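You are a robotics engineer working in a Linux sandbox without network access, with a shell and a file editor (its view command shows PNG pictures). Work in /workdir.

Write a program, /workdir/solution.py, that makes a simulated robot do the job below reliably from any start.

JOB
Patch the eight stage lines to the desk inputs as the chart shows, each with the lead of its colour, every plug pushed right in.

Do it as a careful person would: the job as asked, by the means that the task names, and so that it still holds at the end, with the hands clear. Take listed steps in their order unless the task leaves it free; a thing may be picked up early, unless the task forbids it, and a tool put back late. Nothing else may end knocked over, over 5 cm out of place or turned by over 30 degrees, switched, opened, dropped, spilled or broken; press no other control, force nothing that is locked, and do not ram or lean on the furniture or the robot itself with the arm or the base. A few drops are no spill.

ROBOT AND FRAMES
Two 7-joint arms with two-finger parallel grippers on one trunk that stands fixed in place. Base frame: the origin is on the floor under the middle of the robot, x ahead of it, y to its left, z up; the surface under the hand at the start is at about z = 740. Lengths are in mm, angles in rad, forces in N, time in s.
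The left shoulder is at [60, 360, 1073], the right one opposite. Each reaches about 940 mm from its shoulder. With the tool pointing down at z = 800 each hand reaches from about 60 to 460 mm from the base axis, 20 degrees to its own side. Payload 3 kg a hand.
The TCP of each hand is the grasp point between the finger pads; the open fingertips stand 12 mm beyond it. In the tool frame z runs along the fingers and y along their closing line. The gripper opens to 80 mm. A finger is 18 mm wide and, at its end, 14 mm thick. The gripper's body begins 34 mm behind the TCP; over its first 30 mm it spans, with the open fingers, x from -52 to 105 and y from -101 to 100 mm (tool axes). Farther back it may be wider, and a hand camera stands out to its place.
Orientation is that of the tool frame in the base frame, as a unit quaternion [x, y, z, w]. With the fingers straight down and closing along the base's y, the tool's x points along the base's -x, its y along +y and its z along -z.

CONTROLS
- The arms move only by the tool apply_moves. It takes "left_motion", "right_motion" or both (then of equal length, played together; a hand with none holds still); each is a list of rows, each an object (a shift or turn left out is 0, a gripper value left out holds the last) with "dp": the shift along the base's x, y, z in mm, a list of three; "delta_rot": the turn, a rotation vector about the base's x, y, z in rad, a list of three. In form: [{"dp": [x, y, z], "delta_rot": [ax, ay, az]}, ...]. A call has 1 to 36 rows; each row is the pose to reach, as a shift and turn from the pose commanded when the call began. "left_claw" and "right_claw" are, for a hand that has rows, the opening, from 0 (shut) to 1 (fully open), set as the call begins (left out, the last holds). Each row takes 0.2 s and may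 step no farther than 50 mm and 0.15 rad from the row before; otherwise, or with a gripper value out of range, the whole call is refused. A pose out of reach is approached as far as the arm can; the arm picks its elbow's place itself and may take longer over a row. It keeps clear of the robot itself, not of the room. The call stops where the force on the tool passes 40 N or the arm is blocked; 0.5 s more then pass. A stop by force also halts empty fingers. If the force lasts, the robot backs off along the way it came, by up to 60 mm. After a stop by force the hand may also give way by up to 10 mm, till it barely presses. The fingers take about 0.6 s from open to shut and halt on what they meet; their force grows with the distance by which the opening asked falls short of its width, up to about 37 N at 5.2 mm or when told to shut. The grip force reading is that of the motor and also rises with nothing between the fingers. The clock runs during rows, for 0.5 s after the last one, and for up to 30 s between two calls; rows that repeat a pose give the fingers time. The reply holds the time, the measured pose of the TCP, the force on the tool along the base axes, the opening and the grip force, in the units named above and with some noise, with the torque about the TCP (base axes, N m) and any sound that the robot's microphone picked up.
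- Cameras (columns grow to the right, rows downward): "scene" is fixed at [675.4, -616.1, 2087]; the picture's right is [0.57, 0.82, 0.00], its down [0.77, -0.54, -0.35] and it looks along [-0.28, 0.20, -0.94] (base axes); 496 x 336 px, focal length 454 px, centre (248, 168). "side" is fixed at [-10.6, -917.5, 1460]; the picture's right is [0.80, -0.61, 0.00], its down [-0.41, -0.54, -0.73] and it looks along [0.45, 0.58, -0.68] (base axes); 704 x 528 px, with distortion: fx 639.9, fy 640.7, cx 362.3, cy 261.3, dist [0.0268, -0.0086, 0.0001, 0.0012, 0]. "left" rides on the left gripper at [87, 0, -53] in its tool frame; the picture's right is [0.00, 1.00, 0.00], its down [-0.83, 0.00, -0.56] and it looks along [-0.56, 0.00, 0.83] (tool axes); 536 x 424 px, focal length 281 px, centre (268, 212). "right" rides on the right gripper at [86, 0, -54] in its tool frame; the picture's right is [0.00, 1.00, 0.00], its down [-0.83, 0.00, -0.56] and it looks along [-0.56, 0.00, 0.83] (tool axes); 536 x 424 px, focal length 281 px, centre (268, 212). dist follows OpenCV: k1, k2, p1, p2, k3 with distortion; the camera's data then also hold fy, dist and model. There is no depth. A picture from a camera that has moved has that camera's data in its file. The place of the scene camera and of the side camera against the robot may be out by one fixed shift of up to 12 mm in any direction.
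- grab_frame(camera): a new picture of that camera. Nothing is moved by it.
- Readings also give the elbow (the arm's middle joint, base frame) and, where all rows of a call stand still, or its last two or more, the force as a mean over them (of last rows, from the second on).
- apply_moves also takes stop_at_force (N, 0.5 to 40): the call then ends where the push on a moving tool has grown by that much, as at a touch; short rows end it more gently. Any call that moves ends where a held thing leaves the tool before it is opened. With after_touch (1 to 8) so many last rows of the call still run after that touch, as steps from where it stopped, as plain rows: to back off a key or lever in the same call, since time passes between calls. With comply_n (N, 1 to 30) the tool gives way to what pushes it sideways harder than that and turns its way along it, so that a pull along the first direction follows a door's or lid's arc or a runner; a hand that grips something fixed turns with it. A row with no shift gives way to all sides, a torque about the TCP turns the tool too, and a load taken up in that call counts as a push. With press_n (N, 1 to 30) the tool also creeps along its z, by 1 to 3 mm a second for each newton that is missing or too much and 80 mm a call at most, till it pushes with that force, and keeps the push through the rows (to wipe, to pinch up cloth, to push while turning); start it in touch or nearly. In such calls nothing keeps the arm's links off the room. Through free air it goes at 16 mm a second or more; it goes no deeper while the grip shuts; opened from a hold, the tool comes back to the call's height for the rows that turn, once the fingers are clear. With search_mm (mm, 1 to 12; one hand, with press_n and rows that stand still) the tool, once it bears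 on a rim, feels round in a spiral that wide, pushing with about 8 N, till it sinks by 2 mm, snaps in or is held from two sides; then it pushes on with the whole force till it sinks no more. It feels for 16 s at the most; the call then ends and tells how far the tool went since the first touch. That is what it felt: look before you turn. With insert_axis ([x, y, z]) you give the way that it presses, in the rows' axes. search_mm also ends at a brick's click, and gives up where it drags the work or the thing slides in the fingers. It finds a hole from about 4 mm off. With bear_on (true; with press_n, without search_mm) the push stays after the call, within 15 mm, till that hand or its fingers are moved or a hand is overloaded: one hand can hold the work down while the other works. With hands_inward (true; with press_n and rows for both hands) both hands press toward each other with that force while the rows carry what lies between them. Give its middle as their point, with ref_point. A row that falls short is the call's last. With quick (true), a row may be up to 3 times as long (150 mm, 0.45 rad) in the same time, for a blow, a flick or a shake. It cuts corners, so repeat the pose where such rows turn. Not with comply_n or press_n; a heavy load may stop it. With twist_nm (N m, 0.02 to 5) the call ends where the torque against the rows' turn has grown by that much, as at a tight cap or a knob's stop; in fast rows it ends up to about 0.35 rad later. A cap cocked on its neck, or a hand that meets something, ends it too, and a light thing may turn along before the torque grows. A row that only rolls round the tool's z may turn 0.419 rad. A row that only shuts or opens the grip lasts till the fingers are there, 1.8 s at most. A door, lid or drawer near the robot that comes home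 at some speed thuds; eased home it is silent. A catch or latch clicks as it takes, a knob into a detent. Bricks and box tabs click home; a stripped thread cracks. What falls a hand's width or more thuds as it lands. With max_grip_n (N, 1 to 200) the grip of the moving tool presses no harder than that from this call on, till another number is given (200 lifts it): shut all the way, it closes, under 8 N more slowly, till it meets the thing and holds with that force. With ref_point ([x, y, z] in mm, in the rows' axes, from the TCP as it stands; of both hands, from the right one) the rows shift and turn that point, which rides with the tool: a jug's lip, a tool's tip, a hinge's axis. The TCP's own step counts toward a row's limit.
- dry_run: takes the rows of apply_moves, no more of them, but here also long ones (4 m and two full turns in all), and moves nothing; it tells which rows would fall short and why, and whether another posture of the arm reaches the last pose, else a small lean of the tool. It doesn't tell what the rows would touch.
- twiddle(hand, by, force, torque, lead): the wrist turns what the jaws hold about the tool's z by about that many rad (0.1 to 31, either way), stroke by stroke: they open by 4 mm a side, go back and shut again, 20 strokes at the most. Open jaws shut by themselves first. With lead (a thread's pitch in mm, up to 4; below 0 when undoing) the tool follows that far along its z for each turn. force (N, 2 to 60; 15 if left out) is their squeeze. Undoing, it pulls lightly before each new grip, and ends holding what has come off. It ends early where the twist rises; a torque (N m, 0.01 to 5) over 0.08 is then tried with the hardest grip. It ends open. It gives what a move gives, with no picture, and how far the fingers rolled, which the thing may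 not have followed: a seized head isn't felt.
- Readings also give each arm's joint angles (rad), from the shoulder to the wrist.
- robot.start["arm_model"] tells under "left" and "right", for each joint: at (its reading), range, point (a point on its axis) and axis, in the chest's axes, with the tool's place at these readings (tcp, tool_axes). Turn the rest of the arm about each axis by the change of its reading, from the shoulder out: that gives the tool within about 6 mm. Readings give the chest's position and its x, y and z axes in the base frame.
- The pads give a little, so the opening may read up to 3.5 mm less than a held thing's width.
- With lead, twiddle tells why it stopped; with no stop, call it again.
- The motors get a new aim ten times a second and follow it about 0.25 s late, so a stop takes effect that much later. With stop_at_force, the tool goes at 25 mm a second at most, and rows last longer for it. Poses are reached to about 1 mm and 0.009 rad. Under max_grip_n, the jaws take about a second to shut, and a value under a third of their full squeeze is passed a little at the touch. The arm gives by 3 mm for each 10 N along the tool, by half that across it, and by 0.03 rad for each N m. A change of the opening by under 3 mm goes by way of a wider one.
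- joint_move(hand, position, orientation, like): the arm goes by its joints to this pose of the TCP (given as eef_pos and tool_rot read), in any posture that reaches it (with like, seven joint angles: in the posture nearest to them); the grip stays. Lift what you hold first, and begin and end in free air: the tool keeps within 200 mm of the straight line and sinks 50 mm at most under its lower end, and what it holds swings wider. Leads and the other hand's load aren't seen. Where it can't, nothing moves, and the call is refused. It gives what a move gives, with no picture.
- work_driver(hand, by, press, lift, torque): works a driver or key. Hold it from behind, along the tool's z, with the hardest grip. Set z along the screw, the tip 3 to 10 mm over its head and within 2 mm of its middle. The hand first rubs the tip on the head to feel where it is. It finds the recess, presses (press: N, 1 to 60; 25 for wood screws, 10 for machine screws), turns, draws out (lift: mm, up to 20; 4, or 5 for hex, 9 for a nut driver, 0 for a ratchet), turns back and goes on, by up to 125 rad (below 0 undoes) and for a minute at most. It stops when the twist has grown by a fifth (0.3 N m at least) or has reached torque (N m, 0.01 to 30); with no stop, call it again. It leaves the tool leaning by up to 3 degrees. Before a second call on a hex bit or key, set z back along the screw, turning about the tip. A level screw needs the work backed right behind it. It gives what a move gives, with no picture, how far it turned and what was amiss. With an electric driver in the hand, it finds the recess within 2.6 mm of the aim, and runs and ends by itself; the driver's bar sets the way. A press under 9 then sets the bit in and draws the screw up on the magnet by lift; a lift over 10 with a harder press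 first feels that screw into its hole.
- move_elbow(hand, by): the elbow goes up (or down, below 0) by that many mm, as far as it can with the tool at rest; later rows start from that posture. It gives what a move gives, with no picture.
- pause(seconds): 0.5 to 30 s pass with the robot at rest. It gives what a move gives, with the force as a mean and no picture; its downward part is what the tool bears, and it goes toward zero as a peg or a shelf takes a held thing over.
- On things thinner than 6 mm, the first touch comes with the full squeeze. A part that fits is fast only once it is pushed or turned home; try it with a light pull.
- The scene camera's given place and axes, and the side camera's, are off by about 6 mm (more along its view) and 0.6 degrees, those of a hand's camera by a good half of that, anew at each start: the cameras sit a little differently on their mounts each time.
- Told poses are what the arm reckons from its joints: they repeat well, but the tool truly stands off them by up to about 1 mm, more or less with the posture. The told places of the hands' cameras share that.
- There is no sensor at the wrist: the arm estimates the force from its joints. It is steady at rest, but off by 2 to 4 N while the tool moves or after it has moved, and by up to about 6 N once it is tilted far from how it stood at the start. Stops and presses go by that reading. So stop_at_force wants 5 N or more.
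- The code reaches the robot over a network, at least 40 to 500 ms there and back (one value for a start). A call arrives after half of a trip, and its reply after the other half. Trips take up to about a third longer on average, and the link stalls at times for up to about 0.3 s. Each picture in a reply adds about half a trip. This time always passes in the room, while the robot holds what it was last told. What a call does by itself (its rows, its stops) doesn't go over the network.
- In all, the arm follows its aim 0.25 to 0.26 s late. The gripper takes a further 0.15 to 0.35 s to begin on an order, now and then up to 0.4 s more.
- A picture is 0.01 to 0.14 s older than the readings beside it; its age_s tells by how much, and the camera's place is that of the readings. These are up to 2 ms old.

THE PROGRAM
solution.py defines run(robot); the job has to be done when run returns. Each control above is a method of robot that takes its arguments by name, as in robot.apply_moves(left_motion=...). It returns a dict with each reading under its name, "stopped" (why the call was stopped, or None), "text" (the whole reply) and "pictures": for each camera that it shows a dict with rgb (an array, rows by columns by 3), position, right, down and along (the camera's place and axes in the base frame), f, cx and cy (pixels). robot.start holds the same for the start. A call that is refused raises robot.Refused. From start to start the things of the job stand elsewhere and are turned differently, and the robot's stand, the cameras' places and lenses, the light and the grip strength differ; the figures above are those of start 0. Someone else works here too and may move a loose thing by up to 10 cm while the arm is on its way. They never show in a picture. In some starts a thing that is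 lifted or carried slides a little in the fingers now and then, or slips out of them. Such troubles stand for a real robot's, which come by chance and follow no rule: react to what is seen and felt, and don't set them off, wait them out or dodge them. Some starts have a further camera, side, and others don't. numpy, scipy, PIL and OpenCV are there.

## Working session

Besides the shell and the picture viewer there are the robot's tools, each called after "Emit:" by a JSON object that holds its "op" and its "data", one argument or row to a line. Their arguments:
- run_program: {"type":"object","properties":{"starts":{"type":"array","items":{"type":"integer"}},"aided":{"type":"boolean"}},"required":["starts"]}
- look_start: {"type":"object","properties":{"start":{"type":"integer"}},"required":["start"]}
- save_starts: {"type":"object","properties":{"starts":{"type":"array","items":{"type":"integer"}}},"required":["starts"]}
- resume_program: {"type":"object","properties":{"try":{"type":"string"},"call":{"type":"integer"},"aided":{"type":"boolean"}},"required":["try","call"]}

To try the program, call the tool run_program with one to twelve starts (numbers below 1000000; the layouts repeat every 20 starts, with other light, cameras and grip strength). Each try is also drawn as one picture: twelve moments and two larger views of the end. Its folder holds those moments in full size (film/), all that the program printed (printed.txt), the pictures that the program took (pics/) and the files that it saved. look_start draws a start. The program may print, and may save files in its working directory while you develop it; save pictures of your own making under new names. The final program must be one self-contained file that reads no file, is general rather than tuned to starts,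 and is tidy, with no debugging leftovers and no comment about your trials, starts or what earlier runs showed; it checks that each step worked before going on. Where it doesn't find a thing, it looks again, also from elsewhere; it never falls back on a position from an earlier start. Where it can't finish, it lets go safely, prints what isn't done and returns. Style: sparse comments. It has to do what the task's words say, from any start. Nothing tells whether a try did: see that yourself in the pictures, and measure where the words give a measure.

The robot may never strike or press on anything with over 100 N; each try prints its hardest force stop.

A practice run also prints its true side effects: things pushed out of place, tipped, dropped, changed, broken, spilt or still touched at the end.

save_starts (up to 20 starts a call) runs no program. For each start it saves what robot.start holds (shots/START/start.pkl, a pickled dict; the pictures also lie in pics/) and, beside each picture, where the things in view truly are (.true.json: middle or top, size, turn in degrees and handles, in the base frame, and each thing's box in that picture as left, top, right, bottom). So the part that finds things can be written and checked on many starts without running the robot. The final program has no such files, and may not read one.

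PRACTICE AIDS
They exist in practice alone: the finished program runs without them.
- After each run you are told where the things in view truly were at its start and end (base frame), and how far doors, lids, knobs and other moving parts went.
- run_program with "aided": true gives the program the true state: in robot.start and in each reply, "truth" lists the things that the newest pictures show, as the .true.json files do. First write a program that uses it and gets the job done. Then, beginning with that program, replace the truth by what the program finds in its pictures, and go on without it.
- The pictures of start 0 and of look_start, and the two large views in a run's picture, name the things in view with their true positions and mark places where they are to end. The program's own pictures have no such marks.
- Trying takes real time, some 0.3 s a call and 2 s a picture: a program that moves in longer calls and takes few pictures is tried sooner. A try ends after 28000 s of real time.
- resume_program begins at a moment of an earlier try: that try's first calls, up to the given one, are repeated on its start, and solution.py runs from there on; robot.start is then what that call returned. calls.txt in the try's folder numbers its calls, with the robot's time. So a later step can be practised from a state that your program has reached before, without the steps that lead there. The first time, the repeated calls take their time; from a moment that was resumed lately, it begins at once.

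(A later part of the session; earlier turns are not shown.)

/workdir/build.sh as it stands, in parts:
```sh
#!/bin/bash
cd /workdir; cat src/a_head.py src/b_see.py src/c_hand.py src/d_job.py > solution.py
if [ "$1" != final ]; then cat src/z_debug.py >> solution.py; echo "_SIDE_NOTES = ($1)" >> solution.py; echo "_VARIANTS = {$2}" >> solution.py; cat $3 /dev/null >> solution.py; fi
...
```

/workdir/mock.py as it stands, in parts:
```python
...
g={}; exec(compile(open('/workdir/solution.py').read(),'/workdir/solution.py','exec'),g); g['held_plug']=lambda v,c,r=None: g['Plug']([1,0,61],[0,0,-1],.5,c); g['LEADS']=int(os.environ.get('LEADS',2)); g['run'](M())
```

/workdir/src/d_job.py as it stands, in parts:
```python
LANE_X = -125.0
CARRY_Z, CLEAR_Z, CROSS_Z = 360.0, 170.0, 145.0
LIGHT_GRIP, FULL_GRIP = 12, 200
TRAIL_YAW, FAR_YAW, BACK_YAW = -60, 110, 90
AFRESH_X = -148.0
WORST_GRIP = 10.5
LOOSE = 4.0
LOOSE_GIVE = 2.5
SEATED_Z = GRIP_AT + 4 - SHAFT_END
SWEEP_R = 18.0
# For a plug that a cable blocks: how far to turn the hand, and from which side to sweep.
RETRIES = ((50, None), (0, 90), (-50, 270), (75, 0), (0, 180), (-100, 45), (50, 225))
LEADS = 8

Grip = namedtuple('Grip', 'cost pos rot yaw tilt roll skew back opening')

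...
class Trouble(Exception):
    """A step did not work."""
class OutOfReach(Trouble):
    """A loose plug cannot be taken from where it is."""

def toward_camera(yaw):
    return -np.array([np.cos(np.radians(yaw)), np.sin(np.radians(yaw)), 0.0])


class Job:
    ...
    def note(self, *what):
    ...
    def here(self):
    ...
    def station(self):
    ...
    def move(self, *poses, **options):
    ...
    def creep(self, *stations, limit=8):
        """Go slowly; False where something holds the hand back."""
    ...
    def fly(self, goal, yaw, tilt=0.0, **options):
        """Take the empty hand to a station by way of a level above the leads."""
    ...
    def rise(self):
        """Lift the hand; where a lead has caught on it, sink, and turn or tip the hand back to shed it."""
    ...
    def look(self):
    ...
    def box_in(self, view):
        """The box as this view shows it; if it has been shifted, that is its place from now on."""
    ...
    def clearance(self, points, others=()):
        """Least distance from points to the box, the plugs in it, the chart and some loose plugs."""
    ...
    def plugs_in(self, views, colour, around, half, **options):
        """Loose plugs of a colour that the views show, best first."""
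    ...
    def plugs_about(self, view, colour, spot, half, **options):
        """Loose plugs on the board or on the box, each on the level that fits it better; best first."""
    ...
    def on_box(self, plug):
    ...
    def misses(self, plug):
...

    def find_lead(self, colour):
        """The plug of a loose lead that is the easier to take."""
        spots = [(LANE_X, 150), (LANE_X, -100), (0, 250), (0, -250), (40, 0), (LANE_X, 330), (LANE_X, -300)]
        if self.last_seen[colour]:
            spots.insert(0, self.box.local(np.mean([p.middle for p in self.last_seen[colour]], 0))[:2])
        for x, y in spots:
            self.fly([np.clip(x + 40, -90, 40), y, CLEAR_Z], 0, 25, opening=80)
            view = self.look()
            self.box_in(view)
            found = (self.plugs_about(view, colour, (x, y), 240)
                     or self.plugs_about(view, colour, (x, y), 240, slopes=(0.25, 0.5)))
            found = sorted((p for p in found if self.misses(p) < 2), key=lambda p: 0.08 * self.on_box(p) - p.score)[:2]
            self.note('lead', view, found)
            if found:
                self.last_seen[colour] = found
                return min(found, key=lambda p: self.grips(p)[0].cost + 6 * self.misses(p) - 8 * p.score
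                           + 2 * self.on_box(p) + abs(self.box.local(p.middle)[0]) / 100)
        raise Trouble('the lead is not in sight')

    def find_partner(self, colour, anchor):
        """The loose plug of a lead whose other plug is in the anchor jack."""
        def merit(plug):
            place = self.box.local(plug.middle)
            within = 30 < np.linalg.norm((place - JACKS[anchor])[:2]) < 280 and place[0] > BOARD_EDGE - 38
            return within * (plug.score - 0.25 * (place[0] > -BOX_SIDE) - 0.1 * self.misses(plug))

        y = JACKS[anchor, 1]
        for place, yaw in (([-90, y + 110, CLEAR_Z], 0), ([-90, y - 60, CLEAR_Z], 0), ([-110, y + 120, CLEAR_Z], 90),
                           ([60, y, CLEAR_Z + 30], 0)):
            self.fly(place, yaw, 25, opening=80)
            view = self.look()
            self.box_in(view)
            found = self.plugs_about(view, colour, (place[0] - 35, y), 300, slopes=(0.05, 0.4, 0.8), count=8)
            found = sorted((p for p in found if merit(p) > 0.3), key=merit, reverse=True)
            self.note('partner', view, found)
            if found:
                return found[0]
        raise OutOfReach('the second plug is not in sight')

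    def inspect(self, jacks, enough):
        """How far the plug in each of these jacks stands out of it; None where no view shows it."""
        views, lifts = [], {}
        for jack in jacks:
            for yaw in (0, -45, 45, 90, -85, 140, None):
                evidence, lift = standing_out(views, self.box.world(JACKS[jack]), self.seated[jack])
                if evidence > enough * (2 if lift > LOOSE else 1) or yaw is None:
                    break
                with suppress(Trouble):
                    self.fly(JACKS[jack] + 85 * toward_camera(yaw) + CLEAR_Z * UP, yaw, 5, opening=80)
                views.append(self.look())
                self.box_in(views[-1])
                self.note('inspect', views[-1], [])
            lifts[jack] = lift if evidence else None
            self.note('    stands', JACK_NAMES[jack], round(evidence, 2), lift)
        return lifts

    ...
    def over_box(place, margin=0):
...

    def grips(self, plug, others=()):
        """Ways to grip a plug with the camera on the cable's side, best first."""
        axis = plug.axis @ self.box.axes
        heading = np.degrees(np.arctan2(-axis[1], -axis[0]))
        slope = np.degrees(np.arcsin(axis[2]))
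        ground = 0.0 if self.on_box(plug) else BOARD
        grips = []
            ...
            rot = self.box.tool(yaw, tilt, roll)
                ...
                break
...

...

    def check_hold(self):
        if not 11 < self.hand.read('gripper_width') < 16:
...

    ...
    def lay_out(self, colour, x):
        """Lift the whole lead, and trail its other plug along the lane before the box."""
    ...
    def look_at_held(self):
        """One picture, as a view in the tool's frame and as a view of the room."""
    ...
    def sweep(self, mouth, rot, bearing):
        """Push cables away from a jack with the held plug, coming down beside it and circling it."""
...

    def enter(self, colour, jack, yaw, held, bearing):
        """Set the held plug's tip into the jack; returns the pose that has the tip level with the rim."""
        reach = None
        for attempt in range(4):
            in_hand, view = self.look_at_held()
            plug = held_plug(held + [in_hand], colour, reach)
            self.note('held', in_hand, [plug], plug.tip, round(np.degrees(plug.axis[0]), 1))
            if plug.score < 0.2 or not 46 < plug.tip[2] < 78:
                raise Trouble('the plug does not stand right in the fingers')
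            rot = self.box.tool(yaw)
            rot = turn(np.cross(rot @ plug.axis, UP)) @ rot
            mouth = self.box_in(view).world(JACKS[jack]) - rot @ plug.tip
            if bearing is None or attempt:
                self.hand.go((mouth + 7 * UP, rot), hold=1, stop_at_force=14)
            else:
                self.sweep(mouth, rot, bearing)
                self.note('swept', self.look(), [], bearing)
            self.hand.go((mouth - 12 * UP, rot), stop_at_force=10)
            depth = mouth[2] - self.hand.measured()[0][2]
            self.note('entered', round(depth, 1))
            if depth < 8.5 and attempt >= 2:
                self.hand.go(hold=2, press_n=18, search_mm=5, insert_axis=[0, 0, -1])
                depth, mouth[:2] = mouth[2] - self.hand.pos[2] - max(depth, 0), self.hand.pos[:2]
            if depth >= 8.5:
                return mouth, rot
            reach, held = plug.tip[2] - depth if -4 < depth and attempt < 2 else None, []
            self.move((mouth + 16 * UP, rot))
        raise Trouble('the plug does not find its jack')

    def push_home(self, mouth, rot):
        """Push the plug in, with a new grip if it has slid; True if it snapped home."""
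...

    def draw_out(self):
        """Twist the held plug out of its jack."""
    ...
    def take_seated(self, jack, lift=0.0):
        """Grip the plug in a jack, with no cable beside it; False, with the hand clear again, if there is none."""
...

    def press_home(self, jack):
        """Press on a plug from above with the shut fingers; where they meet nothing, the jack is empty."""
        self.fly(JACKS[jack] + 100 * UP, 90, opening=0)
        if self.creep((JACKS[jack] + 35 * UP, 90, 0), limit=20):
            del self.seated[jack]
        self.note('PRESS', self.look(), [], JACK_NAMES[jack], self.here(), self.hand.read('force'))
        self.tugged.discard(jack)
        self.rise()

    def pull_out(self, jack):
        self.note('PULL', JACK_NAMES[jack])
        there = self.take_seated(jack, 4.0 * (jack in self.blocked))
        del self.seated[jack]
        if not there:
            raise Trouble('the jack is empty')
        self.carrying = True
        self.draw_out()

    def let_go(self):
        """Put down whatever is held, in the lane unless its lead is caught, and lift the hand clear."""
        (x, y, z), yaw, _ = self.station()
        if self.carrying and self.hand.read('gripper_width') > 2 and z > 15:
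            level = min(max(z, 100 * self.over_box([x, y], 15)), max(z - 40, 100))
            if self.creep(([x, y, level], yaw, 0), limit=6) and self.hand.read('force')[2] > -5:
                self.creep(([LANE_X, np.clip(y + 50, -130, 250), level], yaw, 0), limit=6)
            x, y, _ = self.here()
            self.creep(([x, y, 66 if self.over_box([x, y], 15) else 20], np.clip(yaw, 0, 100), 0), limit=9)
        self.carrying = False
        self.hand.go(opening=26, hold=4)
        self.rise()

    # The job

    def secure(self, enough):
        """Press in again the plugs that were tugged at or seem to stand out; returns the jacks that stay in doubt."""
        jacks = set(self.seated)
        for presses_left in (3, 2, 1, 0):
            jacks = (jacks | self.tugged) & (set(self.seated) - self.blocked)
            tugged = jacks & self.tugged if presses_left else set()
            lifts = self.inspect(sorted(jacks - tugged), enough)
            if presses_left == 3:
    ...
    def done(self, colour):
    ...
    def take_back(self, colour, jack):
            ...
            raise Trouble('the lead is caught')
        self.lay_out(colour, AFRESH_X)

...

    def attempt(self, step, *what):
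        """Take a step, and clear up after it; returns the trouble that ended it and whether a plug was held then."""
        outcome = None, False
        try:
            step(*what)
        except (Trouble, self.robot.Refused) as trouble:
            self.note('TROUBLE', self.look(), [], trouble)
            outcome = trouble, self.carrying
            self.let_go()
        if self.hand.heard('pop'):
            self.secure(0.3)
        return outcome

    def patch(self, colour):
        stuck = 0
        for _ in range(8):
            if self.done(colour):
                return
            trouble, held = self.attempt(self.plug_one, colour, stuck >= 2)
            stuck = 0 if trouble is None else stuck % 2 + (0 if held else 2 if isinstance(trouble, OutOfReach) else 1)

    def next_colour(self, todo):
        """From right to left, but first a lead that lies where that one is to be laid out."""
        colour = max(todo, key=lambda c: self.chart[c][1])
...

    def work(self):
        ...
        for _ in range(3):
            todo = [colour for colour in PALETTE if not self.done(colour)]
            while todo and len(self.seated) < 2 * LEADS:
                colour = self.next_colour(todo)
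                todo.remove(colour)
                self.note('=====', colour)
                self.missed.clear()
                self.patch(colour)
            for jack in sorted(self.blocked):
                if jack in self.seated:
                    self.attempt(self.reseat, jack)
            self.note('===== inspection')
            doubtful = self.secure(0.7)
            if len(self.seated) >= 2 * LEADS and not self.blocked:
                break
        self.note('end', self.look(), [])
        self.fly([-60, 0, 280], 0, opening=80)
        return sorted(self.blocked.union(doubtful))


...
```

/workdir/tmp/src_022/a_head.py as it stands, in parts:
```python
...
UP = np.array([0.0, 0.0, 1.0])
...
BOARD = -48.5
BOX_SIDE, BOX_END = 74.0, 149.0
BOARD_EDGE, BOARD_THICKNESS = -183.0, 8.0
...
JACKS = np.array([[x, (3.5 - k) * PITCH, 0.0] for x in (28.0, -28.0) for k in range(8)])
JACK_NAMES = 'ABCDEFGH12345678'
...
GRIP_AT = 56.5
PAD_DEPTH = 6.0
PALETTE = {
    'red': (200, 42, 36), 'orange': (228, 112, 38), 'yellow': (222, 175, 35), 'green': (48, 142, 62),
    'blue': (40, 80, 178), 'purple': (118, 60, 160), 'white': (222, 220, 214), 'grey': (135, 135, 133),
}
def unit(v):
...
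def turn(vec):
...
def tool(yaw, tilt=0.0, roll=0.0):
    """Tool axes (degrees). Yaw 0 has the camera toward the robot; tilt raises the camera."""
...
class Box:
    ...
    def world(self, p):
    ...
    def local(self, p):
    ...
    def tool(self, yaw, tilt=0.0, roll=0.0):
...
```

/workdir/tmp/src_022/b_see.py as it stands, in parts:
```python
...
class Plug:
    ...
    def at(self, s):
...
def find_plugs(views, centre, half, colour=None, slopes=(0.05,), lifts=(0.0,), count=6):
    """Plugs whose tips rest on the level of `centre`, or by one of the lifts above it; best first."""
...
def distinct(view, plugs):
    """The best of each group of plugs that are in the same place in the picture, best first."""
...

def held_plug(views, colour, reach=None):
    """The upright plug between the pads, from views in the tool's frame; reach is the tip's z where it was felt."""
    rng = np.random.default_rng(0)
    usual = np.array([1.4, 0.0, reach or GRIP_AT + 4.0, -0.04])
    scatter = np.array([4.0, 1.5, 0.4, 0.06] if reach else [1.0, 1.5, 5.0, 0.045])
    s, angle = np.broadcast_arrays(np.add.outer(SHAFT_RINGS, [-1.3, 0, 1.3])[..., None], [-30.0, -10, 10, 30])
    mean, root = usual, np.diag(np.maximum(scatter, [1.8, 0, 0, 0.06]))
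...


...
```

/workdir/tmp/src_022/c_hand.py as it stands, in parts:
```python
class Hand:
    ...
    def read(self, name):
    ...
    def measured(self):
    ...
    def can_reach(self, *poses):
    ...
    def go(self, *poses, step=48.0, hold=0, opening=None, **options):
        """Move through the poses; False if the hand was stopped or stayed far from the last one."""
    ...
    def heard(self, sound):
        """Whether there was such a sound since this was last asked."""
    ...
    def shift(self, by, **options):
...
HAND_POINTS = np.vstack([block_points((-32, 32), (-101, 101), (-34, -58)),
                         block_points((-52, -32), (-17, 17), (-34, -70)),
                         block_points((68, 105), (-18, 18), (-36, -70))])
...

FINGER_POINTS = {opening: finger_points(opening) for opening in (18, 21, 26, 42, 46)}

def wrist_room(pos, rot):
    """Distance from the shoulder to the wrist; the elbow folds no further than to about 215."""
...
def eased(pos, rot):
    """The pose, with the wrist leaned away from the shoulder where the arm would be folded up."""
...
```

View /workdir/tmp/o.png

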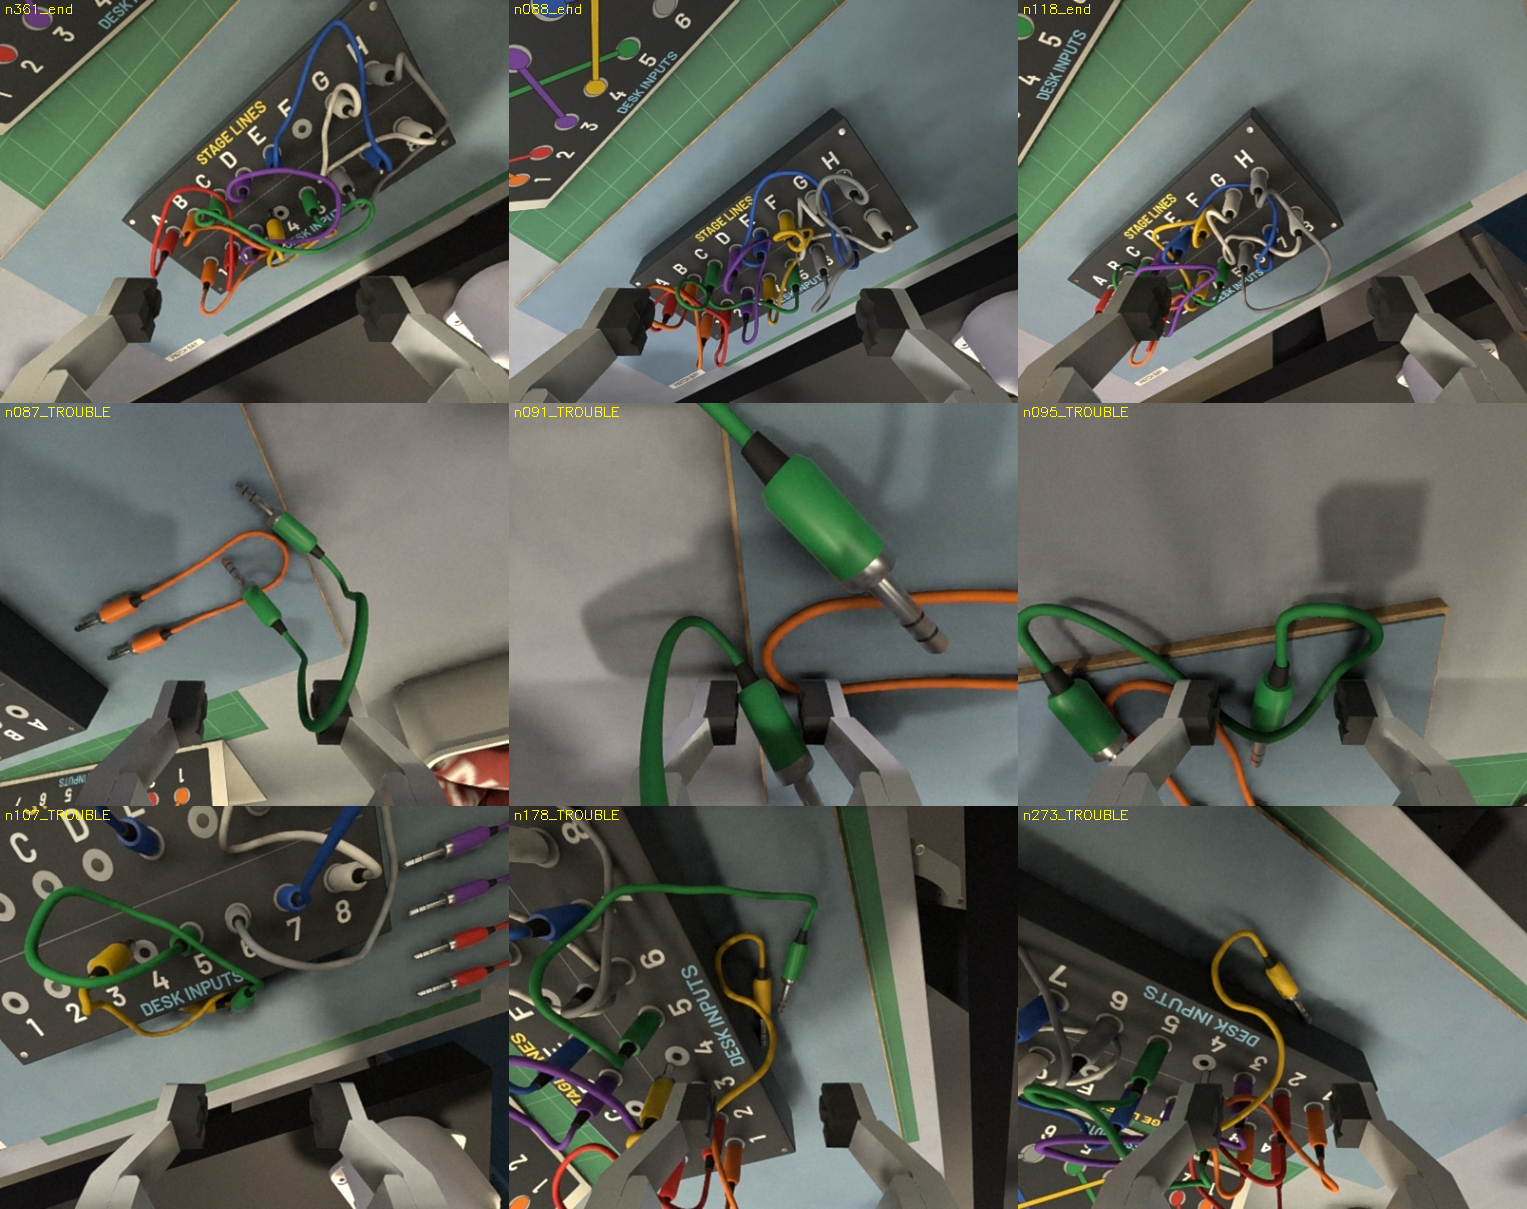

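```bash
cd /workdir; cat > tmp/edit6.py <<'EOF'
import re
def load(f): 
    global s,name; name=f; s=open(f).read()
def save(): open(name,'w').write(s)
def rep(a,b):
    global s
    assert s.count(a)==1,(s.count(a),a)
    s=s.replace(a,b)
def cut(a,b,new):
    global s
    i=s.index(a); j=s.index(b,i); s=s[:i]+new+s[j:]

load('src/b_see.py')
rep('''def held_plug(views, colour, reach=None):
    """The upright plug between the pads, from views in the tool's frame; reach is the tip's z where it was felt."""
    rng = np.random.default_rng(0)
    usual = np.array([1.4, 0.0, reach or GRIP_AT + 4.0, -0.04])
    scatter = np.array([4.0, 1.5, 0.4, 0.06] if reach else [1.0, 1.5, 5.0, 0.045])
''','''def held_plug(views, colour, play):
    """The plug between the pads, from views in the tool's frame; play is by how much (rad) it may lean."""
    rng = np.random.default_rng(0)
    usual, scatter = np.array([0.6, 0.0, GRIP_AT + 5.0, -0.03]), np.array([1.0, 1.5, 5.0, play])
''')
save()

load('src/c_hand.py')
rep('(18, 21, 26, 42, 46)','(18, 21, 26, 42, 46, 52)')
save()

load('src/d_job.py')
rep('AFRESH_X = -148.0','OPEN_X = -146.0')
rep('self.lay_out(colour, AFRESH_X)','self.lay_out(colour, OPEN_X)')
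rep("Grip = namedtuple('Grip', 'cost pos rot yaw tilt roll skew back opening')","Grip = namedtuple('Grip', 'cost pos rot yaw tilt opening')")
rep('''def toward_camera(yaw):''','''class Lost(Trouble):
    """A lead is nowhere to be seen."""


def toward_camera(yaw):''')
cut('    def find_lead(self','    def find_partner(','''    def find_lead(self, colour):
        """The plug of a loose lead that is the easier to take; a doubtful one only if there is no other."""
        def merit(plug):
            return plug.score - 0.05 * self.misses(plug) - 0.06 * self.on_box(plug)

        spots = [self.box.local(plug.middle)[:2] for plug in self.last_seen[colour]]
        found = []
        for x, y in spots + [(LANE_X, 150), (LANE_X, -100), (0, 250), (0, -250), (40, 0), (LANE_X, 330), (LANE_X, -300)]:
            self.fly([np.clip(x + 40, -90, 40), y, CLEAR_Z], 0, 25, opening=80)
            view = self.look()
            self.box_in(view)
            seen = self.plugs_about(view, colour, (x, y), 240)
            if max(map(merit, seen), default=0) < SURE:
                seen += self.plugs_about(view, colour, (x, y), 240, slopes=(0.25, 0.5))
            found = sorted(distinct(view, found + seen), key=merit, reverse=True)[:2]
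            self.note('lead', view, found)
            if found and merit(found[0]) > SURE:
                break
        if not found:
            raise Lost('the lead is not in sight')
        self.last_seen[colour] = found
        return min(found, key=lambda p: min(self.grips(p)[0].cost, WORST_GRIP) + 4 * self.misses(p) - 8 * p.score
                   + 3 * (p.score < SURE) + 2 * self.on_box(p) + abs(self.box.local(p.middle)[0]) / 100)

''')
rep('WORST_GRIP = 10.5','WORST_GRIP = 10.5\nSURE = 0.5')
cut('    def grips(self','    def check_hold(','''    def grip_at(self, aim, yaw, tilt, roll, opening, floor, others, cost):
        """The grip at a point that keeps the fingertips above the floor; want of room adds to its cost."""
        yaw = (yaw + 125) % 360 - 125
        rot = self.box.tool(yaw, tilt, roll)
        aim = aim - rot[:, 2] * (PAD_DEPTH - 1.5)
        fingers = FINGER_POINTS[opening] @ rot.T
        x, _, z = self.desk.local(aim + fingers).T
        least = max(floor - (z + BOARD_THICKNESS * (x < BOARD_EDGE)).min(), 0)
        cost += abs(roll) / 10 + max(42 - opening, 0) / 25 + (opening < 20) + max(abs(yaw + self.box.yaw - 35) - 135, 0) / 12
        grips = []
        for back in (least, least + 1.2, least + 2.5):
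            pos = aim - rot[:, 2] * back
            body = pos + HAND_POINTS @ rot.T
            room = min(self.clearance(body), self.box.local(body)[:, 2].min() - BOARD - 8)
            tight = 3 * max(1.5 - room, 0) + 2 * max(3 - self.clearance(pos + fingers, others), 0)
            folded = max(218 - wrist_room(pos - 20 * rot[:, 2], rot), 0) / 5
            grips.append(Grip(cost + tight + folded + 0.35 * max(back - 1.5, 0) ** 2, pos, rot, yaw, tilt, opening))
            if room > 1.5:
                break
        return min(grips, key=lambda g: g.cost)

    def lie(self, plug):
        """The yaw that has the camera on a plug's cable side, the plug's slope and the level under it."""
        x, y, z = plug.axis @ self.box.axes
        return np.degrees(np.arctan2(-y, -x)), np.degrees(np.arcsin(z)), 0.0 if self.on_box(plug) else BOARD

    def grips(self, plug, others=()):
        """Ways to grip a plug with the camera on the cable's side, best first."""
        heading, slope, ground = self.lie(plug)
        grips = []
        for skew, droop, roll in product((0, -15, 15, -30, 30), (0, -6, 12, 26, 42), (0, -4, 4, -8, 8, -14, 14, -21, 21)):
            cost = (abs(skew) + abs(droop)) / 14 + 0.6 * (skew > 0)
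            grips += [self.grip_at(plug.at(GRIP_AT), heading + skew, min(slope, 30) - droop, roll, opening, ground + 0.8,
                                   others, cost) for opening in ((46,) if skew else (42, 26, 21, 18))]
            if grips[0].cost < 0.1:
                break
        return sorted(grips, key=lambda g: g.cost)

    def rough_grips(self, plug, others):
        """Ways to get enough hold of a plug to move it: from the tip's side, or by the ends of its barrel."""
        heading, _, ground = self.lie(plug)
        across, tilts = unit(np.cross(UP, plug.axis)), (0, -12, 12, -25, 25)
        grips = [self.grip_at(plug.at(s), heading + skew, tilt, roll, opening, ground + 0.8, others, abs(tilt) / 14)
                 for s, skew, tilt, roll, opening in product((42, 55), (0, 180), tilts, (0, -8, 8, -16, 16), (26, 21))]
        grips += [self.grip_at(plug.at(47) + aside * across + 8 * UP, heading + side * (90 + skew), tilt, 0, 52,
                               ground + 9, others, 2 + (abs(tilt) + abs(skew)) / 14 + abs(aside) / 4)
                  for side, skew, aside, tilt in product((1, -1), (0, -15, 15, -30, 30), (0, -4, 4, -7, 7), tilts)]
        return sorted(grips, key=lambda g: g.cost)

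    def look_closely(self, plug):
        """A plug and its neighbours as a look from its side and one along it show them."""
        place, grip = self.box.local(plug.middle), self.grips(plug)[0]
        above = self.box.local(grip.pos) + 115 * UP
        self.fly(above, grip.yaw - np.copysign(75, grip.yaw), -5, opening=42)
        side = self.look()
        self.note('side', side, [])
        if not self.creep((above, grip.yaw, np.clip(grip.tilt, 0, 15)), limit=10):
            raise Trouble('the hand met something above the plug')
        view = self.look()
        around = np.r_[place[:2], 0 if self.on_box(plug) else BOARD]
        lifts = (-BOARD_THICKNESS, 0, 10) if place[0] < BOARD_EDGE + 25 else (0, 10)
        for views in ([side, view], [view], [side]):
            alike = self.plugs_in(views, plug.colour, around, 60, slopes=(0, 0.14, 0.3, 0.55, 0.8),
                                  lifts=lifts if len(views) > 1 else (0,), count=4)
            near = [p for p in alike if np.linalg.norm((p.middle - plug.middle)[:2]) < 22 and p.axis @ plug.axis > 0.5]
            if near:
                break
        self.note('pick', view, near)
        if not near:
            raise Trouble('the plug is not where it was seen')
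        others = alike + [p for p in find_plugs([view], self.box.world(around), 70) if p.score > 0.52]
        return near[0], [p for p in others if np.linalg.norm((p.middle - near[0].middle)[:2]) > 14]

    def take(self, grips):
        """Shut the fingers lightly in the first of these grips that the arm can reach; False if there is none."""
        for grip in [g for g in grips if g.cost < WORST_GRIP][:15]:
            if abs(grip.yaw - self.station()[1]) > 65:
                self.fly(self.box.local(grip.pos) + 115 * UP, grip.yaw)
            way = [eased(grip.pos + 90 * UP, grip.rot), eased(grip.pos - 50 * grip.rot[:, 2], grip.rot),
                   (grip.pos - 20 * grip.rot[:, 2], grip.rot), (grip.pos, grip.rot)]
            if self.hand.can_reach(*way):
                break
        else:
            self.note('no grip', [round(g.cost, 1) for g in grips[:1]])
            return False
        self.note('grip', round(grip.cost, 1), self.box.local(grip.pos), np.array(grip[3:]))
        self.hand.go(*way, opening=grip.opening, stop_at_force=12)
        if np.linalg.norm(self.hand.measured()[0] - grip.pos) > 4 and 40 < grip.opening < 50:
            self.hand.go(*way[-2:], opening=grip.opening - 17, stop_at_force=12)
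        if np.linalg.norm(self.hand.measured()[0] - grip.pos) > 6:
            raise Trouble('the hand met something above the plug')
        if not self.hand.go(opening=0, max_grip_n=LIGHT_GRIP):
            self.hand.shift(UP, opening=0, hold=5)
        self.carrying = self.hand.read('gripper_width') > 11
        return True

    def pick(self, plug):
        """Grip a plug by its barrel. One that lies badly is only taken hold of, to be put down in the open."""
        self.missed.append(plug.middle)
        plug, others = self.look_closely(plug)
        if not self.take(self.grips(plug, others)):
            if self.take(self.rough_grips(plug, others)):
                raise Trouble('the plug has to be moved first')
            raise OutOfReach('the plug lies where the hand cannot grip it')
        if self.hand.read('gripper_width') > 15:
            self.hand.shift(12 * UP + 8 * plug.axis, hold=4, stop_at_force=8)
        self.check_hold()
        self.missed.clear()

''')
cut('    def enter(self','    def push_home(','''    def enter(self, colour, jack, yaw, held, bearing):
        """Set the held plug's tip into the jack; returns the pose that has the tip level with the rim."""
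        for attempt, aside in enumerate((0, 0, -3, 3)):
            in_hand, view = self.look_at_held()
            plug = held_plug(held + [in_hand], colour, 0.04 if held else 0.07)
            self.note('held', in_hand, [plug], plug.tip, round(np.degrees(plug.axis[0]), 1))
            if plug.score < 0.2 or not 46 < plug.tip[2] < 78:
                raise Trouble('the plug does not stand right in the fingers')
            rot = self.box.tool(yaw)
            rot = turn(np.cross(rot @ plug.axis, UP)) @ rot
            mouth = self.box_in(view).world(JACKS[jack]) - rot @ (plug.tip + [aside, 0, 0])
            if bearing is None:
                self.hand.go((mouth + 7 * UP, rot), hold=1, stop_at_force=14)
            else:
                self.sweep(mouth, rot, bearing)
                self.note('swept', self.look(), [], bearing)
            self.hand.go((mouth - 12 * UP, rot), stop_at_force=10)
            depth = mouth[2] - self.hand.measured()[0][2]
            self.note('entered', round(depth, 1))
            on_a_cable = depth < -4
            if depth < 8.5 and not (on_a_cable and attempt < 2):
                self.hand.go(hold=2, press_n=18, search_mm=5, insert_axis=[0, 0, -1])
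                depth, mouth[:2] = mouth[2] - self.hand.pos[2] - max(depth, 0), self.hand.pos[:2]
            if depth >= 8.5:
                return mouth, rot
            held, bearing = [], 90 + 135 * attempt if on_a_cable else None
            self.move((mouth + 16 * UP, rot))
        raise Trouble('the plug does not find its jack')

''')
cut('    def press_home(self','    # The job','''    def press_home(self, jack):
        """Press on a plug from above with the shut fingers; returns the height at which they were stopped."""
        self.fly(JACKS[jack] + 100 * UP, 90, opening=0)
        self.creep((JACKS[jack] + 35 * UP, 90, 0), limit=20)
        height = self.here()[2]
        self.note('PRESS', self.look(), [], JACK_NAMES[jack], self.here(), self.hand.read('force'))
        self.tugged.discard(jack)
        self.rise()
        return height

    def pull_out(self, jack):
        """Take a plug out of its jack; if it slips from the fingers, feel whether it is still there."""
        self.note('PULL', JACK_NAMES[jack])
        self.carrying = self.take_seated(jack, 4.0 * (jack in self.blocked))
        colour = self.seated.pop(jack)
        if not self.carrying:
            raise Trouble('the jack is empty')
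        try:
            self.draw_out()
        except Trouble:
            self.let_go()
            if PRESSED_Z[0] < self.press_home(jack) < PRESSED_Z[1]:
                self.seated[jack] = colour
            raise

    def let_go(self):
        """Put down whatever is held, in the open unless its lead is caught, and lift the hand clear."""
        (x, y, z), yaw, _ = self.station()
        if self.carrying and self.hand.read('gripper_width') > 2:
            lying = z < 22
            level = z + 12 * lying if x < -BOX_SIDE and z < 100 else max(z - 40, 100)
            if self.creep(([x, y, level], yaw, 0), limit=6) and self.hand.read('force')[2] > -5:
                self.creep(([OPEN_X, np.clip(y + (0 if lying else 50), -200, 250), level], yaw, 0), limit=6)
            x, y, _ = self.here()
            floor = (-22 if lying else 20) + 46 * self.over_box([x, y], 15)
            self.creep(([x, y, floor], yaw if lying else np.clip(yaw, 0, 100), 0), limit=9)
        self.carrying = False
        self.hand.go(opening=min(self.hand.read('gripper_width') + 14, 80), hold=4)
        self.rise()

''')
rep('SWEEP_R = 18.0','PRESSED_Z = (40.0, 75.0)\nSWEEP_R = 18.0')
rep('''                with suppress(Trouble):
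                    self.press_home(jack)
''','''                with suppress(Trouble):
                    if self.press_home(jack) < PRESSED_Z[0]:
                        del self.seated[jack]
''')
cut('    def attempt(self','    def next_colour(','''    def attempt(self, step, *what):
        """Take a step, and clear up after it; returns the trouble that ended it, if any."""
        outcome = None
        try:
            step(*what)
        except (Trouble, self.robot.Refused) as trouble:
            self.note('TROUBLE', self.look(), [], trouble)
            outcome = trouble
            self.let_go()
        if self.hand.heard('pop'):
            self.secure(0.3)
        return outcome

    def patch(self, colour):
        self.missed.clear()
        stuck = 0
        for _ in range(12):
            trouble = self.attempt(self.plug_one, colour, stuck >= 3)
            if self.done(colour) or isinstance(trouble, Lost):
                return
            stuck = 0 if trouble is None else 3 if isinstance(trouble, OutOfReach) else stuck % 3 + 1

''')
cut("            todo = [colour for colour in PALETTE if not self.done(colour)]\n","        self.note('end'",'''            todo = [colour for colour in PALETTE if not self.done(colour)]
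            while todo:
                colour = self.next_colour(todo)
                todo.remove(colour)
                self.note('=====', colour)
                self.patch(colour)
            for jack in sorted(self.blocked):
                if jack in self.seated:
                    self.attempt(self.reseat, jack)
            self.note('===== inspection')
            self.blocked |= self.secure(0.7)
            if len(self.seated) == len(JACKS) and not self.blocked:
                break
''')
rep("        return sorted(self.blocked.union(doubtful))","        return sorted(self.blocked & set(self.seated))")
rep("LEADS = 8\n","")
save()
EOF
python3 tmp/edit6.py && ./build.sh "" "" && cat mock.py | head -80; cat t23.py
```

```text
import pickle,glob,os,sys,numpy as np
from scipy.spatial.transform import Rotation as R
lib=[]
for f in sum([glob.glob(f'/workdir/runs/{d}/*.pkl') for d in sys.argv[1:]],[]):
    o=pickle.load(open(f,'rb'))
    if 'right' in o.get('pictures',{}): lib.append(o['pictures']['right'])
class M:
    class Refused(Exception): pass
    def __init__(s):
        s.start=pickle.load(open('/workdir/shots/0/start.pkl','rb')); s.o=dict(s.start); s.n=0
    def apply_moves(s,**k):
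        s.o=dict(s.o); s.o['text']='heard: snap' if s.n%400<60 else ''; s.n+=1
        for h in('left','right'):
            if h+'_motion' in k:
                rows=k[h+'_motion']; assert 1<=len(rows)<=36
                last=(np.zeros(3),R.identity())
                for r in rows:
                    c=(np.array(r['dp']),R.from_rotvec(r['delta_rot']))
                    assert np.linalg.norm(c[0]-last[0])<=50 and (c[1]*last[1].inv()).magnitude()<=.15
                    last=c
                s.o[h+'_eef_pos']=(np.array(s.o[h+'_eef_pos'])+last[0]).tolist()
                s.o[h+'_tool_rot']=(last[1]*R.from_quat(s.o[h+'_tool_rot'])).as_quat().tolist()
                if h+'_claw' in k: s.o[h+'_gripper_width']=k[h+'_claw']*80 or 13.2
        return s.o
    def dry_run(s,**k): return dict(text='every row is in reach')
    def pause(s,**k): return s.o
    def joint_move(s,hand,position,orientation,like=None):
        s.o=dict(s.o); s.o[hand+'_eef_pos']=list(position); s.o[hand+'_tool_rot']=list(orientation); return s.o
    def grab_frame(s,camera):
        if camera!='right': return dict(pictures={camera:s.start['pictures'][camera]})
        rot=R.from_quat(s.o['right_tool_rot']).as_matrix(); c=np.array(s.o['right_eef_pos'])+rot@[86,0,-54]; a=rot@[-.56,0,.83]
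        return dict(pictures={'right':min(lib,key=lambda p:np.linalg.norm(p['position']-c)+150*np.linalg.norm(p['along']-a))})
os.makedirs('/workdir/tmp/mock',exist_ok=True); os.chdir('/workdir/tmp/mock'); os.system('rm -f n0* n1* n2*')
g={}; exec(compile(open('/workdir/solution.py').read(),'/workdir/solution.py','exec'),g); g['held_plug']=lambda v,c,r=None: g['Plug']([1,0,61],[0,0,-1],.5,c); g['LEADS']=int(os.environ.get('LEADS',2)); g['run'](M())
import sys; sys.argv=sys.argv[:1]
exec(open('/workdir/t22.py').read().split("if __name__")[0])
for f,c in (('020_start41/n073_pick','yellow'),('020_start41/n077_pick','yellow'),('020_start41/n030_pick','blue'),('020_start41/n015_pick','white'),('020_start42/n007_pick','white'),('020_start41/n007_pick','white')):
    o=pickle.load(open(f'/workdir/runs/{f}.pkl','rb')); j=mk(o); v=View(o['pictures']['right'],o['mount']); p=Plug(*o['plugs'][0])
    others=[q for q in find_plugs([v],np.r_[p.middle[:2],j.box.origin[2]+BOARD],70) if q.score>.52 and np.linalg.norm((q.middle-p.middle)[:2])>14]
    t=time.time(); g=j.grips(p,others)
    print(f,d(j,[p]+others),round(time.time()-t,1),[(round(x.cost,1),np.round(x[3:]).tolist()) for x in g[:2]])
o=pickle.load(open('/workdir/runs/020_start41/n034_lead.pkl','rb')); j=mk(o); v=View(o['pictures']['right'],o['mount'])
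for p in j.plugs_about(v,'blue',(-80,0),240): print(d(j,[p]),j.on_box(p),[(round(x.cost,1),np.round(x[3:]).tolist()) for x in j.grips(p)[:2]])
```

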